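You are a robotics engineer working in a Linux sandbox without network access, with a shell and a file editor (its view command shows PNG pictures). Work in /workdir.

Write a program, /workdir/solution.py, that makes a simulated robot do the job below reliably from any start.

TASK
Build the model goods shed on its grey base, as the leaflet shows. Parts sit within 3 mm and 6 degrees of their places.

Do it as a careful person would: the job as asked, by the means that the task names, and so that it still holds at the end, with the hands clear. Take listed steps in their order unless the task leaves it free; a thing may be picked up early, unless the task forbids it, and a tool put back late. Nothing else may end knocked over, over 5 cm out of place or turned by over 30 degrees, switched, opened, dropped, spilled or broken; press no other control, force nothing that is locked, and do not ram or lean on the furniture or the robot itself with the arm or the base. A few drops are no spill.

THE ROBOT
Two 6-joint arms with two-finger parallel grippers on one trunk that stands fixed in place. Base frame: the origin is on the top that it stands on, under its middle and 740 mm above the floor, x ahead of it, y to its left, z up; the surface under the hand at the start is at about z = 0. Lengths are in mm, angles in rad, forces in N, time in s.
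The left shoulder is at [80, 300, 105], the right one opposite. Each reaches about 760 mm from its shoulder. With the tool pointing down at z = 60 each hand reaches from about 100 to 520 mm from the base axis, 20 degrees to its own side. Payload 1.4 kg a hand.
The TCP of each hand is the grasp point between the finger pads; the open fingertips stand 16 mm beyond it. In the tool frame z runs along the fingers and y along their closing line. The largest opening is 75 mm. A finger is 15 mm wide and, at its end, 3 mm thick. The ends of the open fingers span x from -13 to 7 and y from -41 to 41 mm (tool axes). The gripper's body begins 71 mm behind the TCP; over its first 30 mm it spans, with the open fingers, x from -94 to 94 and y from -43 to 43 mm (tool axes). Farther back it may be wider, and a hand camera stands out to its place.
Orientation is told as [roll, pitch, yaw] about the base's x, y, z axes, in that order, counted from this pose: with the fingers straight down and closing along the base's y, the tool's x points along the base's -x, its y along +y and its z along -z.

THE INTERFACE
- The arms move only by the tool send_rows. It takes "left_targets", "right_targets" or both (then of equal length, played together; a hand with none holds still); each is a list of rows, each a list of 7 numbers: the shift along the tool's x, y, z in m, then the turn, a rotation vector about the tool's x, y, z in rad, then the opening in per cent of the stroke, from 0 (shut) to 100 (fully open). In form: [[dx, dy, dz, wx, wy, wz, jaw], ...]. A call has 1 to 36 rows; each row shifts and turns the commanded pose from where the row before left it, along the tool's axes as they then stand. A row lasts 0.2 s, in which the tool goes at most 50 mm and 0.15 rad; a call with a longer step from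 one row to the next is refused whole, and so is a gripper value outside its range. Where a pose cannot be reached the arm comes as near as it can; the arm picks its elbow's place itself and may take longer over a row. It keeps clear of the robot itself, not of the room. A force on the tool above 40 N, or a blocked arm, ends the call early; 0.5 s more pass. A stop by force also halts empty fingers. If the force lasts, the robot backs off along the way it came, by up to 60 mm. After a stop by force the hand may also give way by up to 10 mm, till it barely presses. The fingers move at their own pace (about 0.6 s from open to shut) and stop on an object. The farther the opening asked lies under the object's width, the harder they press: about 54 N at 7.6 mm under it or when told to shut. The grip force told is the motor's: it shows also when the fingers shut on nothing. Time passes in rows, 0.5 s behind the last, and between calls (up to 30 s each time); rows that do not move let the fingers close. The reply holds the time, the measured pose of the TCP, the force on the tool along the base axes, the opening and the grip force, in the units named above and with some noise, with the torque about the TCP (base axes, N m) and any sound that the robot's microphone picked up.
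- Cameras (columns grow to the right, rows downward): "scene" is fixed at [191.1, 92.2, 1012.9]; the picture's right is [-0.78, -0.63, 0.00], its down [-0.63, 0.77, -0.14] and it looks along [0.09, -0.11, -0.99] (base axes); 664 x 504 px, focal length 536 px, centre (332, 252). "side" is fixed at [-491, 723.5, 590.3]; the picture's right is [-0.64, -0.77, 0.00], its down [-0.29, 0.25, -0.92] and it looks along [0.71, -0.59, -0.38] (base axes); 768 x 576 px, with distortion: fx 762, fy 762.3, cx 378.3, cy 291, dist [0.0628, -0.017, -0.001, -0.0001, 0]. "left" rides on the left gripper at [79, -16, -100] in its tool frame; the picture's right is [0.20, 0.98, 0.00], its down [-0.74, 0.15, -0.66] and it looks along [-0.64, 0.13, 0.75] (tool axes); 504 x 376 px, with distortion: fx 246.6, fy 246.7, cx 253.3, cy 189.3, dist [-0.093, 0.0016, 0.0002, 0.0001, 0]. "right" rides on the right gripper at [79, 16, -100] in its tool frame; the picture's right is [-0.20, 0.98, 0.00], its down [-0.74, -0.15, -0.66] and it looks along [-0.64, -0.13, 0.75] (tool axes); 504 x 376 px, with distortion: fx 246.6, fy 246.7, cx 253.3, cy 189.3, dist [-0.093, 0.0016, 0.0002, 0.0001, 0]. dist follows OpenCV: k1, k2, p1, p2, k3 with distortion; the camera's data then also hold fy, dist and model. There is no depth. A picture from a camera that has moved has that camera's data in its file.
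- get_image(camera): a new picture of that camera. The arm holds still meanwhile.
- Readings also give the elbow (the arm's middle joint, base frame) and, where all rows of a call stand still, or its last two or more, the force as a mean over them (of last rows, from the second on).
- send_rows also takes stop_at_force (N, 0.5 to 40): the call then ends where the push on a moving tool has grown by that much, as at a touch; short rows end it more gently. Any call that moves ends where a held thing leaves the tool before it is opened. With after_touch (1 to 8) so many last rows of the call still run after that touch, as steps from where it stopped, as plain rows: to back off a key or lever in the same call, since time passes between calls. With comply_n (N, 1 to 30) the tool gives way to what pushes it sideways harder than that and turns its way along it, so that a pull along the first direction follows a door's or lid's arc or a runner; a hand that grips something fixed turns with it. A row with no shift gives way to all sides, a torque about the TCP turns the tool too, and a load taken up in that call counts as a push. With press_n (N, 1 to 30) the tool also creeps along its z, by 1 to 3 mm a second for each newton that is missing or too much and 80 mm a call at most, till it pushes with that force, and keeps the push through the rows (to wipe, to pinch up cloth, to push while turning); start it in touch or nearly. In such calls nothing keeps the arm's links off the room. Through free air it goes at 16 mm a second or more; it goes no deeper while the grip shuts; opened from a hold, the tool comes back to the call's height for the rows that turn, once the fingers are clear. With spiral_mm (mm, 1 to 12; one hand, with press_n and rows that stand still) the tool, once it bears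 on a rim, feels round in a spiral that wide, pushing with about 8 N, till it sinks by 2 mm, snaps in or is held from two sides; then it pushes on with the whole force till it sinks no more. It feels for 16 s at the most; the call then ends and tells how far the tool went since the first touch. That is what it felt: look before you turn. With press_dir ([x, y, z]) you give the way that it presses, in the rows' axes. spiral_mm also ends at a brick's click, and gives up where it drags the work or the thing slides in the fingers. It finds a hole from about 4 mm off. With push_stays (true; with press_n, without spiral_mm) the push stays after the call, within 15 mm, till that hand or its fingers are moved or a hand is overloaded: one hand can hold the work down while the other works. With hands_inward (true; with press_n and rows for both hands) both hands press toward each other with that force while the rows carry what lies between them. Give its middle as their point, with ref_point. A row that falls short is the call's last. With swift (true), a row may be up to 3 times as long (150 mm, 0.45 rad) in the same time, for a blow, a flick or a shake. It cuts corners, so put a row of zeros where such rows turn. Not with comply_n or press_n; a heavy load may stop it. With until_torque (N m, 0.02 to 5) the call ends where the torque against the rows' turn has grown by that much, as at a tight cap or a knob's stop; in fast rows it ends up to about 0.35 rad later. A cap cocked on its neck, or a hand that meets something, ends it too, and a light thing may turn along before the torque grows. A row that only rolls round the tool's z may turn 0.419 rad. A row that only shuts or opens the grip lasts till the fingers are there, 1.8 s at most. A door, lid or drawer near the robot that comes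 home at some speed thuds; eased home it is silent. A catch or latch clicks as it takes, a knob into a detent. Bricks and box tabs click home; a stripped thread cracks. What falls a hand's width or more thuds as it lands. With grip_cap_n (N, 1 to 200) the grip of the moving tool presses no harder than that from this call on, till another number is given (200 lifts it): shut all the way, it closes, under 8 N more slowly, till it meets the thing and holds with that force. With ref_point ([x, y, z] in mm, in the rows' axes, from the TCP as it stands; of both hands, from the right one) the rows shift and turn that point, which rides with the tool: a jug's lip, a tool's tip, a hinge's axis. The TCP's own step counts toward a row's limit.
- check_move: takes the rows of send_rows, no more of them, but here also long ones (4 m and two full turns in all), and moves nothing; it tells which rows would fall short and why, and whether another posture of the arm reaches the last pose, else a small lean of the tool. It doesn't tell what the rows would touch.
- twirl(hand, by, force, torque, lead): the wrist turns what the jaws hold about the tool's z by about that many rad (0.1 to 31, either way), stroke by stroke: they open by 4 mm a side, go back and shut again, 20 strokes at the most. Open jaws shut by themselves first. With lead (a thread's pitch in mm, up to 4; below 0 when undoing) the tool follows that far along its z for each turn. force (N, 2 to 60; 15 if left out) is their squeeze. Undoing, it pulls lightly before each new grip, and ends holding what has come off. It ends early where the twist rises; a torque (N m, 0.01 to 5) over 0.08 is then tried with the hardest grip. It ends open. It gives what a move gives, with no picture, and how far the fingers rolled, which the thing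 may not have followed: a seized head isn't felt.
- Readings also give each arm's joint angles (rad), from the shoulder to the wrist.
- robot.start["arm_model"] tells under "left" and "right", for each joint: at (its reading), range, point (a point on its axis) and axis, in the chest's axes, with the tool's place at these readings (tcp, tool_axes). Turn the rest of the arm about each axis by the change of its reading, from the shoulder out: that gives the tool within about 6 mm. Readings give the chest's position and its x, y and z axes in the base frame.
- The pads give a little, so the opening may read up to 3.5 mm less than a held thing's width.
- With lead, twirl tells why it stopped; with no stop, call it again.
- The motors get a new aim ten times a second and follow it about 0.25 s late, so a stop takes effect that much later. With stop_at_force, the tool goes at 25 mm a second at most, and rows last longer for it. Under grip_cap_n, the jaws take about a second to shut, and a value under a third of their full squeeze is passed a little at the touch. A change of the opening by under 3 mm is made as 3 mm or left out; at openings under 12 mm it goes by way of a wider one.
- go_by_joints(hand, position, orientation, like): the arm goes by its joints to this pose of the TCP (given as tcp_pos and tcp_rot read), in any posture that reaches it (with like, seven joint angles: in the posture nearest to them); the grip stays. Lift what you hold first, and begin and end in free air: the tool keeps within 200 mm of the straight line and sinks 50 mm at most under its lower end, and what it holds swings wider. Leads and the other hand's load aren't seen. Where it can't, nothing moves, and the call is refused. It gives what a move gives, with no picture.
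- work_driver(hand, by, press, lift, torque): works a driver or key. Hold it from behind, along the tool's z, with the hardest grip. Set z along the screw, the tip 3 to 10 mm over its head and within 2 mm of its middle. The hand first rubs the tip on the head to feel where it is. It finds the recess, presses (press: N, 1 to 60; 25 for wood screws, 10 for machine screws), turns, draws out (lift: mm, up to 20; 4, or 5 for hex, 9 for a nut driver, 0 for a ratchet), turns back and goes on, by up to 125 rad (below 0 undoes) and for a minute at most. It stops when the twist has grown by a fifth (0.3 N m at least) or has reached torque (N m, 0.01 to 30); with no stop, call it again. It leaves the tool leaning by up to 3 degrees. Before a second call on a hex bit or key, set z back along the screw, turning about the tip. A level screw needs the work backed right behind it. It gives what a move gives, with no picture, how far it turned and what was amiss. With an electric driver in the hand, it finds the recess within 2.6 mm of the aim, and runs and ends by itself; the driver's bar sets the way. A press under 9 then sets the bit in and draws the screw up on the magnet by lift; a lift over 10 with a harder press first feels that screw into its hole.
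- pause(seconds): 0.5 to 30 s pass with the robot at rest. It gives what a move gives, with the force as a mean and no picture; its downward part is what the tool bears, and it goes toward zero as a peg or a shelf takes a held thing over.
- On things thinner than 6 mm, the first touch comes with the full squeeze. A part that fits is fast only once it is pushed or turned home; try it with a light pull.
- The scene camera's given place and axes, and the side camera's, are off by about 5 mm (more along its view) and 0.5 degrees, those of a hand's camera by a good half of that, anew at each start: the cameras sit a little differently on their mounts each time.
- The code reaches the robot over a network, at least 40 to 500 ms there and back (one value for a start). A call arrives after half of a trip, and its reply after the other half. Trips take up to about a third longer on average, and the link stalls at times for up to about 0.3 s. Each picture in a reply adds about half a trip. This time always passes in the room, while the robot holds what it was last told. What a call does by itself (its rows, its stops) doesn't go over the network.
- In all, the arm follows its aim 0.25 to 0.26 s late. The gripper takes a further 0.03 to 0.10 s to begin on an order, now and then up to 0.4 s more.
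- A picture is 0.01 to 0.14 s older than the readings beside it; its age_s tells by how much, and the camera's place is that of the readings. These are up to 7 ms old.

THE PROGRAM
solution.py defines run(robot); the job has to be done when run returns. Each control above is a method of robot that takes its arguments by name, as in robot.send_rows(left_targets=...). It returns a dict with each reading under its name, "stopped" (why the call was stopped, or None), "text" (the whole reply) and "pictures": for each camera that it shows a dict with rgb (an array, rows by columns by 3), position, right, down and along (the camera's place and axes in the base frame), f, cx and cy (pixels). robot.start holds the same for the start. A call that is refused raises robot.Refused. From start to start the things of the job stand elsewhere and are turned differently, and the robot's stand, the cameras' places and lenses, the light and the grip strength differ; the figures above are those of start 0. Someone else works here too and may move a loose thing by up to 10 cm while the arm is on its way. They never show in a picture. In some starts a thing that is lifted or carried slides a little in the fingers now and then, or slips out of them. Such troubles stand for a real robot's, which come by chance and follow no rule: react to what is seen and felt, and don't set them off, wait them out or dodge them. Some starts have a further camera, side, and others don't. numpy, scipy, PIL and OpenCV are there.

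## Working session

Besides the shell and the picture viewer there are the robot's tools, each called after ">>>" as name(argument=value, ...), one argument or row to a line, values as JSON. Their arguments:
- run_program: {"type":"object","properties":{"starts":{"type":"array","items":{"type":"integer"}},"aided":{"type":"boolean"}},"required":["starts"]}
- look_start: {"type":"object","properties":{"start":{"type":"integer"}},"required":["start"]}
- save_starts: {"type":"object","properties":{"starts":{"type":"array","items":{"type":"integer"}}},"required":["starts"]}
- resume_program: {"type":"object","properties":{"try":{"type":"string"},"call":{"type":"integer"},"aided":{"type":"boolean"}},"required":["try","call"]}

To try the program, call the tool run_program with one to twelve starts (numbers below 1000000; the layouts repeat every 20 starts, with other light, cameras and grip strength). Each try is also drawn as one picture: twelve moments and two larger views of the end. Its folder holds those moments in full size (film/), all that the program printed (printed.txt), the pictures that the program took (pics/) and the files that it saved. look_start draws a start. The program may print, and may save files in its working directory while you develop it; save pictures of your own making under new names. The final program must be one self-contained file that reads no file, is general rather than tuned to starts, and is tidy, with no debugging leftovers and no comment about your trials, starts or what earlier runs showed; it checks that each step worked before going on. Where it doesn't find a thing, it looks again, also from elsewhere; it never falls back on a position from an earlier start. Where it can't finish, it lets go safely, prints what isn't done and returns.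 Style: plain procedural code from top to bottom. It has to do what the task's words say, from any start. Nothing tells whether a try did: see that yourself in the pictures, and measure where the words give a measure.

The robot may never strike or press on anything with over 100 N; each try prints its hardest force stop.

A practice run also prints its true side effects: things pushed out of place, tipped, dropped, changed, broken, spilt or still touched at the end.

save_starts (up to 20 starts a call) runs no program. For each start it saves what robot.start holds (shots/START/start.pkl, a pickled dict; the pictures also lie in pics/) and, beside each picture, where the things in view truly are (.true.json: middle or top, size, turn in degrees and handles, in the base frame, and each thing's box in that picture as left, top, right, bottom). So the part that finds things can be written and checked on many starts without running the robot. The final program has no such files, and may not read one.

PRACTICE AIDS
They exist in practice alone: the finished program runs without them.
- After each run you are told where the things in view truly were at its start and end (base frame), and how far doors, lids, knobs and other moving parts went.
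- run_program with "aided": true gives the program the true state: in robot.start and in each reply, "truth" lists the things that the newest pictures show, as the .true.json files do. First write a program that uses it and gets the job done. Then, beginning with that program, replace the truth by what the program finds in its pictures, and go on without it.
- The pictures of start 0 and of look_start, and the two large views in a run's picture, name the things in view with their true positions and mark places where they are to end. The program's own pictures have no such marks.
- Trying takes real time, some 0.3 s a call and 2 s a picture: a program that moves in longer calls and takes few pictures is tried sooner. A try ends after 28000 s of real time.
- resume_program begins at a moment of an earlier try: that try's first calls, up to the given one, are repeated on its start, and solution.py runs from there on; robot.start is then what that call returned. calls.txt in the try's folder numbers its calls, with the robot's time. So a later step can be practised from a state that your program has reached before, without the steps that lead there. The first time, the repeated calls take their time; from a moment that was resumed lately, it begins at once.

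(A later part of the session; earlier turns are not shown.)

>>> run_program(
  starts=[5001,5002,5003,5004,5005,5007,5009,5014,5015,5019],
)

```text
start 5001: the program ran to its end; ended at 1570 s after 666 calls; force stops 0; side effects: none; picture: runs/046_start5001/film.png
truly, at the start (base frame, mm): goods shed base middle [290.0, -27.0, 10.0], turned -3.0 degrees; grooved timber post middle [260.0, -227.0, 41.0], turned -90.0 degrees; grooved timber post middle [260.0, -275.0, 41.0], turned -90.0 degrees; grooved timber post middle [260.0, -323.0, 41.0], turned -90.0 degrees; grooved timber post middle [310.0, -227.0, 41.0], turned -90.0 degrees; grooved timber post middle [310.0, -275.0, 41.0], turned -90.0 degrees; grooved timber post middle [310.0, -323.0, 41.0], turned -90.0 degrees; door panel middle [261.0, 127.0, 35.0], turned -90.0 degrees; window panel middle [307.0, 127.0, 35.0], turned -90.0 degrees; window panel middle [353.0, 127.0, 35.0], turned -90.0 degrees; plain brick panel middle [399.0, 127.0, 35.0], turned -90.0 degrees; plastered partition middle [261.0, 217.0, 50.0], turned -90.0 degrees; brick gable middle [330.0, 217.0, 50.0], turned -90.0 degrees; brick gable middle [400.0, 217.0, 50.0], turned -90.0 degrees; ridge beam middle [523.0, 240.0, 8.0], turned 131.0 degrees; slate roof middle [439.0, -291.0, 26.0], turned 92.0 degrees
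truly, at the end (base frame, mm): goods shed base middle [290.0, -28.0, 10.0], turned -3.0 degrees; grooved timber post middle [282.0, 13.0, 42.0], turned -3.0 degrees; grooved timber post middle [346.0, -70.0, 42.0], turned -93.0 degrees; grooved timber post middle [350.0, 10.0, 42.0], turned -93.0 degrees; grooved timber post middle [210.0, -64.0, 42.0], turned 87.0 degrees; grooved timber post middle [214.0, 16.0, 42.0], turned -3.0 degrees; grooved timber post middle [278.0, -67.0, 42.0], turned 177.0 degrees; door panel middle [243.0, -66.0, 49.0], turned 178.0 degrees; window panel middle [315.0, 11.0, 49.0], turned -2.0 degrees; window panel middle [312.0, -68.0, 49.0], turned -3.0 degrees; plain brick panel middle [247.0, 15.0, 49.0], turned -3.0 degrees; plastered partition middle [280.0, -27.0, 64.0], turned 87.0 degrees; brick gable middle [212.0, -23.0, 64.0], turned 88.0 degrees; brick gable middle [348.0, -30.0, 64.0], turned -93.0 degrees; ridge beam middle [279.0, -27.0, 106.0], turned 177.0 degrees; slate roof middle [280.0, -27.0, 101.0], turned -3.0 degrees
The shed is built.

start 5002: the program ran to its end; ended at 2055 s after 806 calls; force stops 0; side effects: none; picture: runs/046_start5002/film.png
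truly, at the start (base frame, mm): goods shed base middle [338.0, -79.0, 10.0], turned -169.0 degrees; grooved timber post middle [210.0, -227.0, 41.0], turned -90.0 degrees; grooved timber post middle [210.0, -275.0, 41.0], turned -90.0 degrees; grooved timber post middle [210.0, -323.0, 41.0], turned -90.0 degrees; grooved timber post middle [260.0, -227.0, 41.0], turned -90.0 degrees; grooved timber post middle [260.0, -275.0, 41.0], turned -90.0 degrees; grooved timber post middle [260.0, -323.0, 41.0], turned -90.0 degrees; door panel middle [211.0, 127.0, 35.0], turned -90.0 degrees; window panel middle [257.0, 127.0, 35.0], turned -90.0 degrees; window panel middle [303.0, 127.0, 35.0], turned -90.0 degrees; plain brick panel middle [349.0, 127.0, 35.0], turned -90.0 degrees; plastered partition middle [211.0, 217.0, 50.0], turned -90.0 degrees; brick gable middle [280.0, 217.0, 50.0], turned -90.0 degrees; brick gable middle [350.0, 217.0, 50.0], turned -90.0 degrees; ridge beam middle [405.0, 216.0, 8.0], turned 98.0 degrees; slate roof middle [398.0, -280.0, 26.0], turned 102.0 degrees
truly, at the end (base frame, mm): goods shed base middle [338.0, -79.0, 10.0], turned -169.0 degrees; grooved timber post middle [355.0, -116.0, 42.0], turned -79.0 degrees; grooved timber post middle [274.0, -50.0, 42.0], turned -79.0 degrees; grooved timber post middle [289.0, -129.0, 42.0], turned -79.0 degrees; grooved timber post middle [407.0, -25.0, 42.0], turned 101.0 degrees; grooved timber post middle [422.0, -104.0, 42.0], turned 101.0 degrees; grooved timber post middle [340.0, -38.0, 42.0], turned 10.0 degrees; door panel middle [374.0, -32.0, 49.0], turned -170.0 degrees; window panel middle [322.0, -123.0, 49.0], turned -169.0 degrees; window panel middle [307.0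, -44.0, 49.0], turned 11.0 degrees; plain brick panel middle [389.0, -110.0, 49.0], turned -169.0 degrees; plastered partition middle [347.0, -77.0, 64.0], turned -80.0 degrees; brick gable middle [415.0, -64.0, 64.0], turned -79.0 degrees; brick gable middle [282.0, -90.0, 64.0], turned -79.0 degrees; ridge beam middle [349.0, -77.0, 106.0], turned 11.0 degrees; slate roof middle [349.0, -77.0, 101.0], turned -169.0 degrees
The shed is built.

start 5003: the program ran to its end; ended at 1851 s after 695 calls; force stops 0; side effects: none; picture: runs/046_start5003/film.png
truly, at the start (base frame, mm): goods shed base middle [248.0, -43.0, 10.0], turned -112.0 degrees; grooved timber post middle [260.0, -227.0, 41.0], turned -90.0 degrees; grooved timber post middle [260.0, -275.0, 41.0], turned -90.0 degrees; grooved timber post middle [260.0, -323.0, 41.0], turned -90.0 degrees; grooved timber post middle [310.0, -227.0, 41.0], turned -90.0 degrees; grooved timber post middle [310.0, -275.0, 41.0], turned -90.0 degrees; grooved timber post middle [310.0, -323.0, 41.0], turned -90.0 degrees; door panel middle [261.0, 127.0, 35.0], turned -90.0 degrees; window panel middle [307.0, 127.0, 35.0], turned -90.0 degrees; window panel middle [353.0, 127.0, 35.0], turned -90.0 degrees; plain brick panel middle [399.0, 127.0, 35.0], turned -90.0 degrees; plastered partition middle [261.0, 217.0, 50.0], turned -90.0 degrees; brick gable middle [330.0, 217.0, 50.0], turned -90.0 degrees; brick gable middle [400.0, 217.0, 50.0], turned -90.0 degrees; ridge beam middle [566.0, 231.0, 8.0], turned -169.0 degrees; slate roof middle [411.0, -306.0, 26.0], turned -104.0 degrees
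truly, at the end (base frame, mm): goods shed base middle [248.0, -42.0, 10.0], turned -112.0 degrees; grooved timber post middle [289.0, -48.0, 42.0], turned 68.0 degrees; grooved timber post middle [189.0, -82.0, 42.0], turned 69.0 degrees; grooved timber post middle [263.0, -111.0, 42.0], turned 158.0 degrees; grooved timber post middle [239.0, 45.0, 42.0], turned -22.0 degrees; grooved timber post middle [314.0, 16.0, 42.0], turned 68.0 degrees; grooved timber post middle [214.0, -18.0, 42.0], turned 158.0 degrees; door panel middle [226.0, 14.0, 49.0], turned -112.0 degrees; window panel middle [276.0, -79.0, 49.0], turned -112.0 degrees; window panel middle [201.0, -49.0, 49.0], turned -112.0 degrees; plain brick panel middle [301.0, -16.0, 49.0], turned -112.0 degrees; plastered partition middle [251.0, -33.0, 64.0], turned -22.0 degrees; brick gable middle [276.0, 30.0, 64.0], turned 159.0 degrees; brick gable middle [226.0, -96.0, 64.0], turned -22.0 degrees; ridge beam middle [251.0, -33.0, 106.0], turned 68.0 degrees; slate roof middle [251.0, -33.0, 101.0], turned -112.0 degrees
The shed is built.

start 5004: the program ran to its end; ended at 1738 s after 737 calls; force stops 0; side effects: none; picture: runs/046_start5004/film.png
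truly, at the start (base frame, mm): goods shed base middle [319.0, -47.0, 10.0], turned -105.0 degrees; grooved timber post middle [260.0, -227.0, 41.0], turned -90.0 degrees; grooved timber post middle [260.0, -275.0, 41.0], turned -90.0 degrees; grooved timber post middle [260.0, -323.0, 41.0], turned -90.0 degrees; grooved timber post middle [310.0, -227.0, 41.0], turned -90.0 degrees; grooved timber post middle [310.0, -275.0, 41.0], turned -90.0 degrees; grooved timber post middle [310.0, -323.0, 41.0], turned -90.0 degrees; door panel middle [261.0, 127.0, 35.0], turned -90.0 degrees; window panel middle [307.0, 127.0, 35.0], turned -90.0 degrees; window panel middle [353.0, 127.0, 35.0], turned -90.0 degrees; plain brick panel middle [399.0, 127.0, 35.0], turned -90.0 degrees; plastered partition middle [261.0, 217.0, 50.0], turned -90.0 degrees; brick gable middle [330.0, 217.0, 50.0], turned -90.0 degrees; brick gable middle [400.0, 217.0, 50.0], turned -90.0 degrees; ridge beam middle [503.0, 195.0, 8.0], turned -61.0 degrees; slate roof middle [435.0, -278.0, 26.0], turned -95.0 degrees
truly, at the end (base frame, mm): goods shed base middle [320.0, -47.0, 10.0], turned -105.0 degrees; grooved timber post middle [361.0, -47.0, 42.0], turned -15.0 degrees; grooved timber post middle [266.0, -93.0, 42.0], turned -15.0 degrees; grooved timber post middle [343.0, -113.0, 42.0], turned -105.0 degrees; grooved timber post middle [300.0, 39.0, 42.0], turned -15.0 degrees; grooved timber post middle [378.0, 19.0, 42.0], turned -105.0 degrees; grooved timber post middle [283.0, -27.0, 42.0], turned 75.0 degrees; door panel middle [292.0, 7.0, 49.0], turned -105.0 degrees; window panel middle [352.0, -80.0, 49.0], turned -105.0 degrees; window panel middle [274.0,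 -59.0, 49.0], turned -104.0 degrees; plain brick panel middle [369.0, -13.0, 49.0], turned -105.0 degrees; brick gable middle [339.0, 30.0, 64.0], turned 166.0 degrees; brick gable middle [304.0, -103.0, 64.0], turned -15.0 degrees; ridge beam middle [322.0, -35.0, 106.0], turned -105.0 degrees; slate roof middle [322.0, -36.0, 101.0], turned -105.0 degrees; brick chimney middle [309.0, -84.0, 139.0], turned -15.0 degrees
The shed is built.

start 5005: the program ran to its end; ended at 1585 s after 661 calls; force stops 0; side effects: none; picture: runs/046_start5005/film.png
truly, at the start (base frame, mm): goods shed base middle [322.0, -41.0, 10.0], turned -160.0 degrees; grooved timber post middle [260.0, -227.0, 41.0], turned -90.0 degrees; grooved timber post middle [260.0, -275.0, 41.0], turned -90.0 degrees; grooved timber post middle [260.0, -323.0, 41.0], turned -90.0 degrees; grooved timber post middle [310.0, -227.0, 41.0], turned -90.0 degrees; grooved timber post middle [310.0, -275.0, 41.0], turned -90.0 degrees; grooved timber post middle [310.0, -323.0, 41.0], turned -90.0 degrees; door panel middle [261.0, 127.0, 35.0], turned -90.0 degrees; window panel middle [307.0, 127.0, 35.0], turned -90.0 degrees; window panel middle [353.0, 127.0, 35.0], turned -90.0 degrees; plain brick panel middle [399.0, 127.0, 35.0], turned -90.0 degrees; plastered partition middle [261.0, 217.0, 50.0], turned -90.0 degrees; brick gable middle [330.0, 217.0, 50.0], turned -90.0 degrees; brick gable middle [400.0, 217.0, 50.0], turned -90.0 degrees; ridge beam middle [547.0, 249.0, 8.0], turned 23.0 degrees; slate roof middle [431.0, -304.0, 26.0], turned -90.0 degrees
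truly, at the end (base frame, mm): goods shed base middle [322.0, -41.0, 10.0], turned -160.0 degrees; grooved timber post middle [345.0, -76.0, 42.0], turned 20.0 degrees; grooved timber post middle [254.0, -24.0, 42.0], turned -70.0 degrees; grooved timber post middle [281.0, -99.0, 42.0], turned 110.0 degrees; grooved timber post middle [382.0, 23.0, 42.0], turned 20.0 degrees; grooved timber post middle [409.0, -52.0, 42.0], turned 20.0 degrees; grooved timber post middle [318.0, 0.0, 42.0], turned -70.0 degrees; door panel middle [350.0, 11.0, 49.0], turned -160.0 degrees; window panel middle [312.0, -87.0, 49.0], turned -160.0 degrees; window panel middle [285.0, -13.0, 49.0], turned -160.0 degrees; plain brick panel middle [377.0, -63.0, 49.0], turned 20.0 degrees; plastered partition middle [331.0, -38.0, 64.0], turned -70.0 degrees; brick gable middle [395.0, -14.0, 64.0], turned -70.0 degrees; brick gable middle [267.0, -61.0, 64.0], turned 110.0 degrees; ridge beam middle [331.0, -37.0, 106.0], turned 21.0 degrees; slate roof middle [331.0, -38.0, 101.0], turned -160.0 degrees
The shed is built.

start 5007: the program ran to its end; ended at 1587 s after 656 calls; force stops 0; side effects: none; picture: runs/046_start5007/film.png
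truly, at the start (base frame, mm): goods shed base middle [259.0, 3.0, 10.0], turned -76.0 degrees; grooved timber post middle [260.0, -177.0, 41.0], turned -90.0 degrees; grooved timber post middle [260.0, -225.0, 41.0], turned -90.0 degrees; grooved timber post middle [260.0, -273.0, 41.0], turned -90.0 degrees; grooved timber post middle [310.0, -177.0, 41.0], turned -90.0 degrees; grooved timber post middle [310.0, -225.0, 41.0], turned -90.0 degrees; grooved timber post middle [310.0, -273.0, 41.0], turned -90.0 degrees; door panel middle [261.0, 177.0, 35.0], turned -90.0 degrees; window panel middle [307.0, 177.0, 35.0], turned -90.0 degrees; window panel middle [353.0, 177.0, 35.0], turned -90.0 degrees; plain brick panel middle [399.0, 177.0, 35.0], turned -90.0 degrees; plastered partition middle [261.0, 267.0, 50.0], turned -90.0 degrees; brick gable middle [330.0, 267.0, 50.0], turned -90.0 degrees; brick gable middle [400.0, 267.0, 50.0], turned -90.0 degrees; ridge beam middle [476.0, 180.0, 8.0], turned 97.0 degrees; slate roof middle [423.0, -244.0, 26.0], turned -90.0 degrees
truly, at the end (base frame, mm): goods shed base middle [259.0, 3.0, 10.0], turned -76.0 degrees; grooved timber post middle [295.0, 23.0, 42.0], turned 14.0 degrees; grooved timber post middle [235.0, -63.0, 42.0], turned -76.0 degrees; grooved timber post middle [312.0, -43.0, 42.0], turned 14.0 degrees; grooved timber post middle [201.0, 69.0, 42.0], turned 14.0 degrees; grooved timber post middle [279.0, 89.0, 42.0], turned -76.0 degrees; grooved timber post middle [218.0, 3.0, 42.0], turned -76.0 degrees; door panel middle [209.0, 37.0, 49.0], turned -76.0 degrees; window panel middle [304.0, -10.0, 49.0], turned -76.0 degrees; window panel middle [226.0, -29.0, 49.0], turned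 -75.0 degrees; plain brick panel middle [287.0, 56.0, 49.0], turned -76.0 degrees; plastered partition middle [256.0, 13.0, 64.0], turned 14.0 degrees; brick gable middle [239.0, 79.0, 64.0], turned 14.0 degrees; brick gable middle [273.0, -53.0, 64.0], turned -166.0 degrees; ridge beam middle [256.0, 13.0, 106.0], turned -76.0 degrees; slate roof middle [256.0, 15.0, 101.0], turned -76.0 degrees
The shed is built.

start 5009: the program ran to its end; ended at 1476 s after 654 calls; force stops 0; side effects: none; picture: runs/046_start5009/film.png
truly, at the start (base frame, mm): goods shed base middle [298.0, -68.0, 10.0], turned -90.0 degrees; grooved timber post middle [260.0, -227.0, 41.0], turned -90.0 degrees; grooved timber post middle [260.0, -275.0, 41.0], turned -90.0 degrees; grooved timber post middle [260.0, -323.0, 41.0], turned -90.0 degrees; grooved timber post middle [310.0, -227.0, 41.0], turned -90.0 degrees; grooved timber post middle [310.0, -275.0, 41.0], turned -90.0 degrees; grooved timber post middle [310.0, -323.0, 41.0], turned -90.0 degrees; door panel middle [261.0, 127.0, 35.0], turned -90.0 degrees; window panel middle [307.0, 127.0, 35.0], turned -90.0 degrees; window panel middle [353.0, 127.0, 35.0], turned -90.0 degrees; plain brick panel middle [399.0, 127.0, 35.0], turned -90.0 degrees; plastered partition middle [261.0, 217.0, 50.0], turned -90.0 degrees; brick gable middle [330.0, 217.0, 50.0], turned -90.0 degrees; brick gable middle [400.0, 217.0, 50.0], turned -90.0 degrees; ridge beam middle [518.0, 237.0, 8.0], turned 52.0 degrees; slate roof middle [423.0, -294.0, 26.0], turned -93.0 degrees
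truly, at the end (base frame, mm): goods shed base middle [298.0, -69.0, 10.0], turned -90.0 degrees; grooved timber post middle [337.0, -58.0, 42.0], turned -90.0 degrees; grooved timber post middle [258.0, -127.0, 42.0], turned 1.0 degrees; grooved timber post middle [338.0, -126.0, 42.0], turned -89.0 degrees; grooved timber post middle [257.0, 10.0, 42.0], turned -90.0 degrees; grooved timber post middle [337.0, 10.0, 42.0], turned -90.0 degrees; grooved timber post middle [257.0, -58.0, 42.0], turned 90.0 degrees; door panel middle [257.0, -24.0, 49.0], turned -90.0 degrees; window panel middle [337.0, -92.0, 49.0], turned -90.0 degrees; window panel middle [258.0, -93.0, 49.0], turned -90.0 degrees; plain brick panel middle [337.0, -24.0, 49.0], turned -90.0 degrees; plastered partition middle [297.0, -58.0, 64.0], turned 0.0 degrees; brick gable middle [297.0, 10.0, 64.0], turned -180.0 degrees; brick gable middle [298.0, -127.0, 64.0], turned 0.0 degrees; ridge beam middle [297.0, -57.0, 106.0], turned -90.0 degrees; slate roof middle [297.0, -58.0, 101.0], turned -90.0 degrees
The shed is built.

start 5014: the program ran to its end; ended at 1455 s after 681 calls; force stops 0; side effects: none; picture: runs/046_start5014/film.png
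truly, at the start (base frame, mm): goods shed base middle [334.0, -56.0, 10.0], turned -105.0 degrees; grooved timber post middle [210.0, -227.0, 41.0], turned -90.0 degrees; grooved timber post middle [210.0, -275.0, 41.0], turned -90.0 degrees; grooved timber post middle [210.0, -323.0, 41.0], turned -90.0 degrees; grooved timber post middle [260.0, -227.0, 41.0], turned -90.0 degrees; grooved timber post middle [260.0, -275.0, 41.0], turned -90.0 degrees; grooved timber post middle [260.0, -323.0, 41.0], turned -90.0 degrees; door panel middle [211.0, 127.0, 35.0], turned -90.0 degrees; window panel middle [257.0, 127.0, 35.0], turned -90.0 degrees; window panel middle [303.0, 127.0, 35.0], turned -90.0 degrees; plain brick panel middle [349.0, 127.0, 35.0], turned -90.0 degrees; plastered partition middle [211.0, 217.0, 50.0], turned -90.0 degrees; brick gable middle [280.0, 217.0, 50.0], turned -90.0 degrees; brick gable middle [350.0, 217.0, 50.0], turned -90.0 degrees; ridge beam middle [400.0, 159.0, 8.0], turned 77.0 degrees; slate roof middle [409.0, -312.0, 26.0], turned -91.0 degrees
truly, at the end (base frame, mm): goods shed base middle [334.0, -56.0, 10.0], turned -105.0 degrees; grooved timber post middle [376.0, -57.0, 42.0], turned -16.0 degrees; grooved timber post middle [281.0, -102.0, 42.0], turned -105.0 degrees; grooved timber post middle [358.0, -123.0, 42.0], turned 75.0 degrees; grooved timber post middle [316.0, 30.0, 42.0], turned -15.0 degrees; grooved timber post middle [393.0, 9.0, 42.0], turned 165.0 degrees; grooved timber post middle [298.0, -36.0, 42.0], turned 165.0 degrees; door panel middle [307.0, -3.0, 49.0], turned -105.0 degrees; window panel middle [366.0, -89.0, 49.0], turned -105.0 degrees; window panel middle [290.0, -69.0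, 49.0], turned -105.0 degrees; plain brick panel middle [385.0, -23.0, 49.0], turned -105.0 degrees; plastered partition middle [337.0, -47.0, 64.0], turned -15.0 degrees; brick gable middle [355.0, 20.0, 64.0], turned -15.0 degrees; brick gable middle [320.0, -112.0, 64.0], turned 165.0 degrees; ridge beam middle [337.0, -47.0, 106.0], turned 75.0 degrees; slate roof middle [338.0, -45.0, 101.0], turned -105.0 degrees
The shed is built.

start 5015: the program ran to its end; ended at 1527 s after 656 calls; force stops 0; side effects: none; picture: runs/046_start5015/film.png
truly, at the start (base frame, mm): goods shed base middle [382.0, -14.0, 10.0], turned -92.0 degrees; grooved timber post middle [260.0, -177.0, 41.0], turned -90.0 degrees; grooved timber post middle [260.0, -225.0, 41.0], turned -90.0 degrees; grooved timber post middle [260.0, -273.0, 41.0], turned -90.0 degrees; grooved timber post middle [310.0, -177.0, 41.0], turned -90.0 degrees; grooved timber post middle [310.0, -225.0, 41.0], turned -90.0 degrees; grooved timber post middle [310.0, -273.0, 41.0], turned -90.0 degrees; door panel middle [261.0, 177.0, 35.0], turned -90.0 degrees; window panel middle [307.0, 177.0, 35.0], turned -90.0 degrees; window panel middle [353.0, 177.0, 35.0], turned -90.0 degrees; plain brick panel middle [399.0, 177.0, 35.0], turned -90.0 degrees; plastered partition middle [261.0, 267.0, 50.0], turned -90.0 degrees; brick gable middle [330.0, 267.0, 50.0], turned -90.0 degrees; brick gable middle [400.0, 267.0, 50.0], turned -90.0 degrees; ridge beam middle [442.0, 188.0, 8.0], turned -85.0 degrees; slate roof middle [433.0, -231.0, 26.0], turned 108.0 degrees
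truly, at the end (base frame, mm): goods shed base middle [382.0, -14.0, 10.0], turned -92.0 degrees; grooved timber post middle [422.0, -5.0, 42.0], turned 178.0 degrees; grooved timber post middle [340.0, -71.0, 42.0], turned -2.0 degrees; grooved timber post middle [420.0, -73.0, 42.0], turned -92.0 degrees; grooved timber post middle [345.0, 66.0, 42.0], turned -92.0 degrees; grooved timber post middle [425.0, 63.0, 42.0], turned 178.0 degrees; grooved timber post middle [343.0, -2.0, 42.0], turned 178.0 degrees; door panel middle [344.0, 32.0, 49.0], turned -92.0 degrees; window panel middle [421.0, -39.0, 49.0], turned -92.0 degrees; window panel middle [342.0, -36.0, 49.0], turned -92.0 degrees; plain brick panel middle [424.0, 29.0, 49.0], turned -92.0 degrees; plastered partition middle [383.0, -4.0, 64.0], turned -2.0 degrees; brick gable middle [385.0, 65.0, 64.0], turned 178.0 degrees; brick gable middle [381.0, -72.0, 64.0], turned 178.0 degrees; ridge beam middle [382.0, -3.0, 106.0], turned -92.0 degrees; slate roof middle [383.0, -2.0, 101.0], turned -92.0 degrees
The shed is built.

start 5019: the program ran to its end; ended at 1810 s after 699 calls; force stops 0; side effects: none; picture: runs/046_start5019/film.png
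truly, at the start (base frame, mm): goods shed base middle [332.0, -52.0, 10.0], turned -92.0 degrees; grooved timber post middle [260.0, -227.0, 41.0], turned -90.0 degrees; grooved timber post middle [260.0, -275.0, 41.0], turned -90.0 degrees; grooved timber post middle [260.0, -323.0, 41.0], turned -90.0 degrees; grooved timber post middle [310.0, -227.0, 41.0], turned -90.0 degrees; grooved timber post middle [310.0, -275.0, 41.0], turned -90.0 degrees; grooved timber post middle [310.0, -323.0, 41.0], turned -90.0 degrees; door panel middle [261.0, 127.0, 35.0], turned -90.0 degrees; window panel middle [307.0, 127.0, 35.0], turned -90.0 degrees; window panel middle [353.0, 127.0, 35.0], turned -90.0 degrees; plain brick panel middle [399.0, 127.0, 35.0], turned -90.0 degrees; plastered partition middle [261.0, 217.0, 50.0], turned -90.0 degrees; brick gable middle [330.0, 217.0, 50.0], turned -90.0 degrees; brick gable middle [400.0, 217.0, 50.0], turned -90.0 degrees; ridge beam middle [203.0, 225.0, 8.0], turned -115.0 degrees; slate roof middle [418.0, -274.0, 26.0], turned -75.0 degrees
truly, at the end (base frame, mm): goods shed base middle [332.0, -52.0, 10.0], turned -92.0 degrees; grooved timber post middle [373.0, -43.0, 42.0], turned -92.0 degrees; grooved timber post middle [290.0, -108.0, 42.0], turned -92.0 degrees; grooved timber post middle [370.0, -111.0, 42.0], turned -92.0 degrees; grooved timber post middle [295.0, 28.0, 42.0], turned -2.0 degrees; grooved timber post middle [375.0, 25.0, 42.0], turned -2.0 degrees; grooved timber post middle [292.0, -40.0, 42.0], turned -91.0 degrees; door panel middle [293.0, -5.0, 49.0], turned -92.0 degrees; window panel middle [371.0, -77.0, 49.0], turned -92.0 degrees; window panel middle [291.0, -74.0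, 49.0], turned -92.0 degrees; plain brick panel middle [374.0, -8.0, 49.0], turned -92.0 degrees; plastered partition middle [333.0, -41.0, 64.0], turned -3.0 degrees; brick gable middle [335.0, 26.0, 64.0], turned 178.0 degrees; brick gable middle [331.0, -110.0, 64.0], turned 178.0 degrees; ridge beam middle [333.0, -42.0, 106.0], turned 88.0 degrees; slate roof middle [333.0, -41.0, 101.0], turned -92.0 degrees
The shed is built.
```

```bash
cd /workdir; for d in runs/046*; do echo "== $d"; grep -e 'seated? roof' -e 'seated? beam True' $d/say.txt | sed 's/  */ /g' | cut -c1-120 | awk '{k=$0; sub(/.*seated\? /,"",k); print k}' | tail -4; grep -h NOTE $d/say.txt | cut -c1-90 | head -5; done; head -c 600 shots/0/pics/*scene*.true.json 2>/dev/null || find shots/0 -type f | head
```

```text
== runs/046_start5001
beam True [-1.03 0.28 0.37 -0.84 -0.2 -0.08] [0.16 0.25 0.23 1.22 0.22 0.15]
roof True [ 172.69 -256.21 -75.38 0.01 -0.04 94.81] [0.18 0.24 0.21 0.06 0.05 0.06]
roof True [ 0.71 0.37 -0.31 -0.14 -0.08 -0.22] [0.16 0.3 0.28 0.35 0.12 0.14]
roof True [ 0.37 0.48 -0.28 -0.01 0. -0.08] [0.19 0.2 0.28 0.15 0.14 0.13]
[894]   NOTE slid [0.56 0.57 0.58 0.56 0.39 0.32] [-0.51 -0.   -0.28 -0.03 -1.9   0.05]
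[918]   NOTE slid [ 0.61 -0.08  0.81] [ 0.08 -0.01  0.74 -0.    2.82  0.01]
[1435] NOTE recheck roof True [ 0.63  0.38 -0.1   0.02 -0.01 -0.11]
== runs/046_start5002
beam True [-0.42 0.29 0.27 -0.08 0.05 0.1 ] [0.25 0.34 0.22 1.44 0.23 0.25]
roof True [-12.88 208.95 -75.21 -0.05 -0.05 -88.97] [0.13 0.17 0.17 0.04 0.05 0.05]
roof True [ 0.49 -0.21 -0.25 -0.07 -0.06 -0.12] [0.19 0.23 0.36 0.2 0.13 0.11]
roof True [-1.06 0.02 -0.22 0. 0.01 0.3 ] [0.24 0.23 0.31 0.17 0.14 0.12]
[488]   NOTE slid [ 0.65 -0.08  0.73  0.76  0.62  0.54] [-0.44  0.04  1.67 -0.02  3.3   0.
[865]   NOTE slid [ 0.78 -0.05 -0.05  0.79  0.78  0.56] [ 0.58  0.    1.04 -0.03  1.8   0.
[1007]   NOTE slid [ 0.63  0.7   0.69 -0.08  0.43  0.38] [-0.63 -0.02 -1.08 -0.1  -1.13  0
[1039] NOTE recheck post 5 False [-0.09 -0.14  0.4   0.07 -0.09  0.46]
[1540]   NOTE slid [0.53 0.72 0.73 0.68 0.63 0.52] [ 0.03  0.05 -3.21 -0.06  1.05  0.  ]
== runs/046_start5003
beam True [-0.18 -0.55 0.22 0.26 0.06 -0.16] [0.22 0.31 0.28 1.3 0.25 0.22]
roof True [193.72 249.13 -75.21 -0.02 0.03 7.34] [0.19 0.24 0.22 0.06 0.05 0.07]
roof True [ 0.28 -0.58 -0.12 0.17 0.04 -0.16] [0.23 0.21 0.31 0.17 0.14 0.13]
roof True [ 0.54 -0.5 -0.39 0.05 0.02 -0.11] [0.2 0.22 0.28 0.18 0.12 0.13]
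[440]   NOTE slid [0.61 0.44 0.71 0.69 0.65 0.67] [ 0.11 -0.05  4.49  0.24 -0.78  0.03]
[871] NOTE recheck post 5 False [ 0.06  0.04  0.34 -0.    0.04  0.03]
[1499]   NOTE slid [ 0.43 -0.13  0.55  0.35  0.3 ] [ 2.58  0.01  2.08 -0.02 -0.08  0.02]
[1628] NOTE recheck roof True [ 0.74 -0.53 -0.22  0.05  0.03 -0.1 ]
== runs/046_start5004
roof True [204.75 169.52 -74.99 0.1 -0.05 9.82] [0.15 0.19 0.17 0.05 0.04 0.05]
roof True [-0.7 -0.81 -0.1 0.07 -0.02 -0.04] [0.2 0.21 0.24 0.18 0.13 0.13]
roof True [-2.6 -0.53 -0.1 0.18 -0.01 0.37] [0.18 0.21 0.23 0.16 0.11 0.12]
roof True [-1.12 -0.84 -0.27 -0.08 0.04 -0.04] [0.2 0.22 0.25 0.17 0.11 0.14]
[853] NOTE recheck post 5 False [-0.07 -0.11  0.42  0.   -0.07 -0.17]
[886]   NOTE slid [ 0.73  0.79  0.77 -0.06  0.52  0.44] [-0.67 -0.03 -0.86  0.02 -1.83  0.
[1510] NOTE recheck roof True [-2.66 -0.6  -0.01  0.07 -0.03  0.27]
== runs/046_start5005
beam True [-0.74 0.36 0.07 0.2 -0.13 0.42] [0.17 0.3 0.29 1.3 0.33 0.23]
roof True [ -2.36 284.17 -74.92 0. -0.08 69.61] [0.16 0.26 0.21 0.06 0.06 0.06]
roof True [ 0.02 0.11 -0.36 0.08 -0.05 0.38] [0.19 0.2 0.24 0.15 0.13 0.12]
roof True [-0.07 -0.1 -0.48 0.1 -0.03 0.32] [0.22 0.21 0.29 0.15 0.14 0.13]
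[500]   NOTE slid [ 0.75 -0.05 -0.05  0.78  0.63  0.56] [-0.6   0.06  1.45 -0.01  3.3  -0.
[527]   NOTE slid [0.65 0.72 0.65 0.53 0.59 0.52] [ 0.44 -0.   -1.3   0.07 -3.17 -0.01]
[785]   NOTE slid [0.63 0.69 0.59 0.61 0.41 0.34] [-1.14 -0.04 -1.11  0.04  0.36 -0.02]
[1461] NOTE recheck roof True [ 0.11  0.02 -0.15  0.06 -0.03  0.35]
== runs/046_start5007
beam True [ 0.35 -0.11 0.34 -0.84 0.17 -0.06] [0.19 0.24 0.24 1.17 0.23 0.18]
roof True [290.19 98.02 -75.3 0.02 -0.02 -14.11] [0.21 0.24 0.2 0.07 0.05 0.07]
roof True [-0.97 -0.58 -0.08 -0.03 0.07 0.15] [0.19 0.2 0.23 0.17 0.11 0.12]
roof True [-1.93 -0.27 -0.05 0.08 -0.01 0.12] [0.18 0.23 0.23 0.2 0.11 0.13]
[669] NOTE recheck post 3 False [-0.04 -0.31  0.58 -0.06  0.06  0.06]
[728] NOTE recheck post 1 False [-0.22 -0.15  0.38  0.07  0.08  0.12]
[787] NOTE recheck post 5 False [-0.03 -0.23  0.47 -0.04 -0.03  0.22]
[1467] NOTE recheck roof True [-1.81 -0.33 -0.04  0.04  0.03  0.16]
== runs/046_start5009
beam True [-0.99 -0.1 0.09 0.56 -0.33 -0.07] [0.17 0.28 0.37 1.2 0.32 0.2 ]
roof True [235.93 125.4 -75.14 0. -0.01 -3.52] [0.14 0.2 0.18 0.06 0.05 0.05]
roof True [-0.21 -0.16 -0.11 0.12 -0.02 0.02] [0.17 0.19 0.2 0.19 0.11 0.11]
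roof True [-0.08 -0.18 0.14 -0.02 0.05 0.11] [0.18 0.21 0.25 0.16 0.11 0.12]
[744]   NOTE slid [0.62 0.69 0.65 0.7  0.58 0.54] [-1.06  0.03 -0.3  -0.03 -1.22  0.1 ]
[774] NOTE recheck post 5 False [-0.09 -0.06  0.35  0.01 -0.17  0.3 ]
[830] NOTE recheck gable 1 False [-0.86  0.48  0.37  0.27 -0.01  0.02]
[966]   NOTE slid [0.52 0.55 0.5  0.49 0.25 0.3 ] [-0.73 -0.03 -1.26 -0.12 -1.3   0.05]
[986]   NOTE slid [0.81 0.65 0.85] [ 0.2  -0.    0.88  0.    2.35  0.  ]
== runs/046_start5014
beam True [ 0.1 -0.34 0.18 0.15 0.13 -0.3 ] [0.2 0.27 0.31 1.29 0.26 0.18]
roof True [237.57 138.54 -75.36 0.01 0.02 14.33] [0.19 0.25 0.19 0.06 0.05 0.06]
roof True [-0.77 -0.03 -0.17 -0.07 0.09 -0.48] [0.19 0.22 0.27 0.19 0.11 0.12]
roof True [-1.78 0.13 -0.19 0.08 0.04 -0.04] [0.22 0.22 0.31 0.19 0.12 0.13]
[545]   NOTE slid [ 0.65 -0.08 -0.08  0.65  0.63  0.55] [ 0.12 -0.01  6.99 -0.    0.2  -0.
[552]   NOTE slid [0.7  0.79 0.64] [-0.28  0.02 -6.51  0.    1.91 -0.02]
[760] NOTE recheck post 1 False [ 0.07 -0.17  0.34 -0.02  0.02 -0.21]
[832] NOTE recheck post 5 False [ 0.08 -0.08  0.44  0.09  0.02 -0.1 ]
[1447] NOTE recheck roof True [-1.58  0.09 -0.1  -0.02 -0.   -0.14]
== runs/046_start5015
beam True [-0.62 -0.43 0.21 0.68 -0.04 0.08] [0.17 0.32 0.23 1.39 0.2 0.16]
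roof True [ 224.77 58.53 -75.1 0.01 0.06 -159.47] [0.12 0.2 0.15 0.05 0.04 0.05]
roof True [-0.13 -0.23 -0.16 -0.02 -0.06 0.21] [0.2 0.24 0.24 0.19 0.13 0.15]
roof True [-2.1 -0.06 -0.08 0.19 -0.02 0.5 ] [0.17 0.24 0.24 0.2 0.12 0.15]
[733] NOTE recheck post 5 False [-0.04  0.05  0.34  0.07 -0.15  0.04]
[762]   NOTE slid [ 0.66  0.69 -0.07 -0.07  0.46  0.38] [-0.74 -0.01 -0.61 -0.13 -1.91  0.
[1299]   NOTE slid [0.71 0.66 0.69 0.7  0.7  0.72] [-1.95 -0.01  0.24  0.03  1.08  0.  ]
[1384]   NOTE slid [0.31 0.39] [-2.31 -0.   -3.95  0.    0.12  0.  ]
[1407]   NOTE slid [ 0.47 -0.12  0.45  0.51  0.51] [ 2.83 -0.    5.13 -0.   -1.01  0.  ]
== runs/046_start5019
beam True [ 0.09 0.72 0.2 -0.17 -0.04 -0.11] [0.23 0.29 0.28 1.24 0.26 0.18]
roof True [229.61 93.14 -75.09 0.03 -0.03 16.68] [0.12 0.19 0.15 0.05 0.04 0.05]
roof True [ 0.49 0.34 -0.04 -0.01 -0.02 -0.2 ] [0.23 0.19 0.24 0.15 0.12 0.11]
roof True [-0.72 0.24 -0.06 0.09 -0.04 -0.03] [0.17 0.2 0.23 0.17 0.12 0.12]
[956]   NOTE slid [0.31 0.25 0.31 0.34 0.3  0.11] [ 0.82 -0.01  3.73  0.09  3.15  0.03]
[1017] NOTE recheck gable 1 False [-0.14 -0.03  0.37 -0.27 -0.01  0.42]
[1565] NOTE recheck roof True [-0.6   0.22  0.06  0.05 -0.04 -0.12]
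{"time_s": 0.0, "things": [{"name": "goods shed base", "centre": [387.0, -42.0, 10.0], "size": [204.0, 124.0, 20.0], "yaw": 100.0, "tilt": 0, "foot_top_z": [0.0, 20.0], "box": [239, 144, 348, 267]}, {"name": "grooved timber post", "centre": [260.0, -227.0, 41.0], "size": [16.0, 16.0, 75.0], "yaw": -90.0, "tilt": 0, "foot_top_z": [4.0, 79.0], "box": [400, 156, 417, 178]}, {"name": "grooved timber post", "centre": [260.0, -275.0, 41.0], "size": [16.0, 16.0, 75.0], "yaw": -90.0, "tilt": 0, "foot_top_z": [4.0, 79.0], "box": [415, 136, 433, 159]}, {"name": "grooved timber post", "centre": [260.0, -
```

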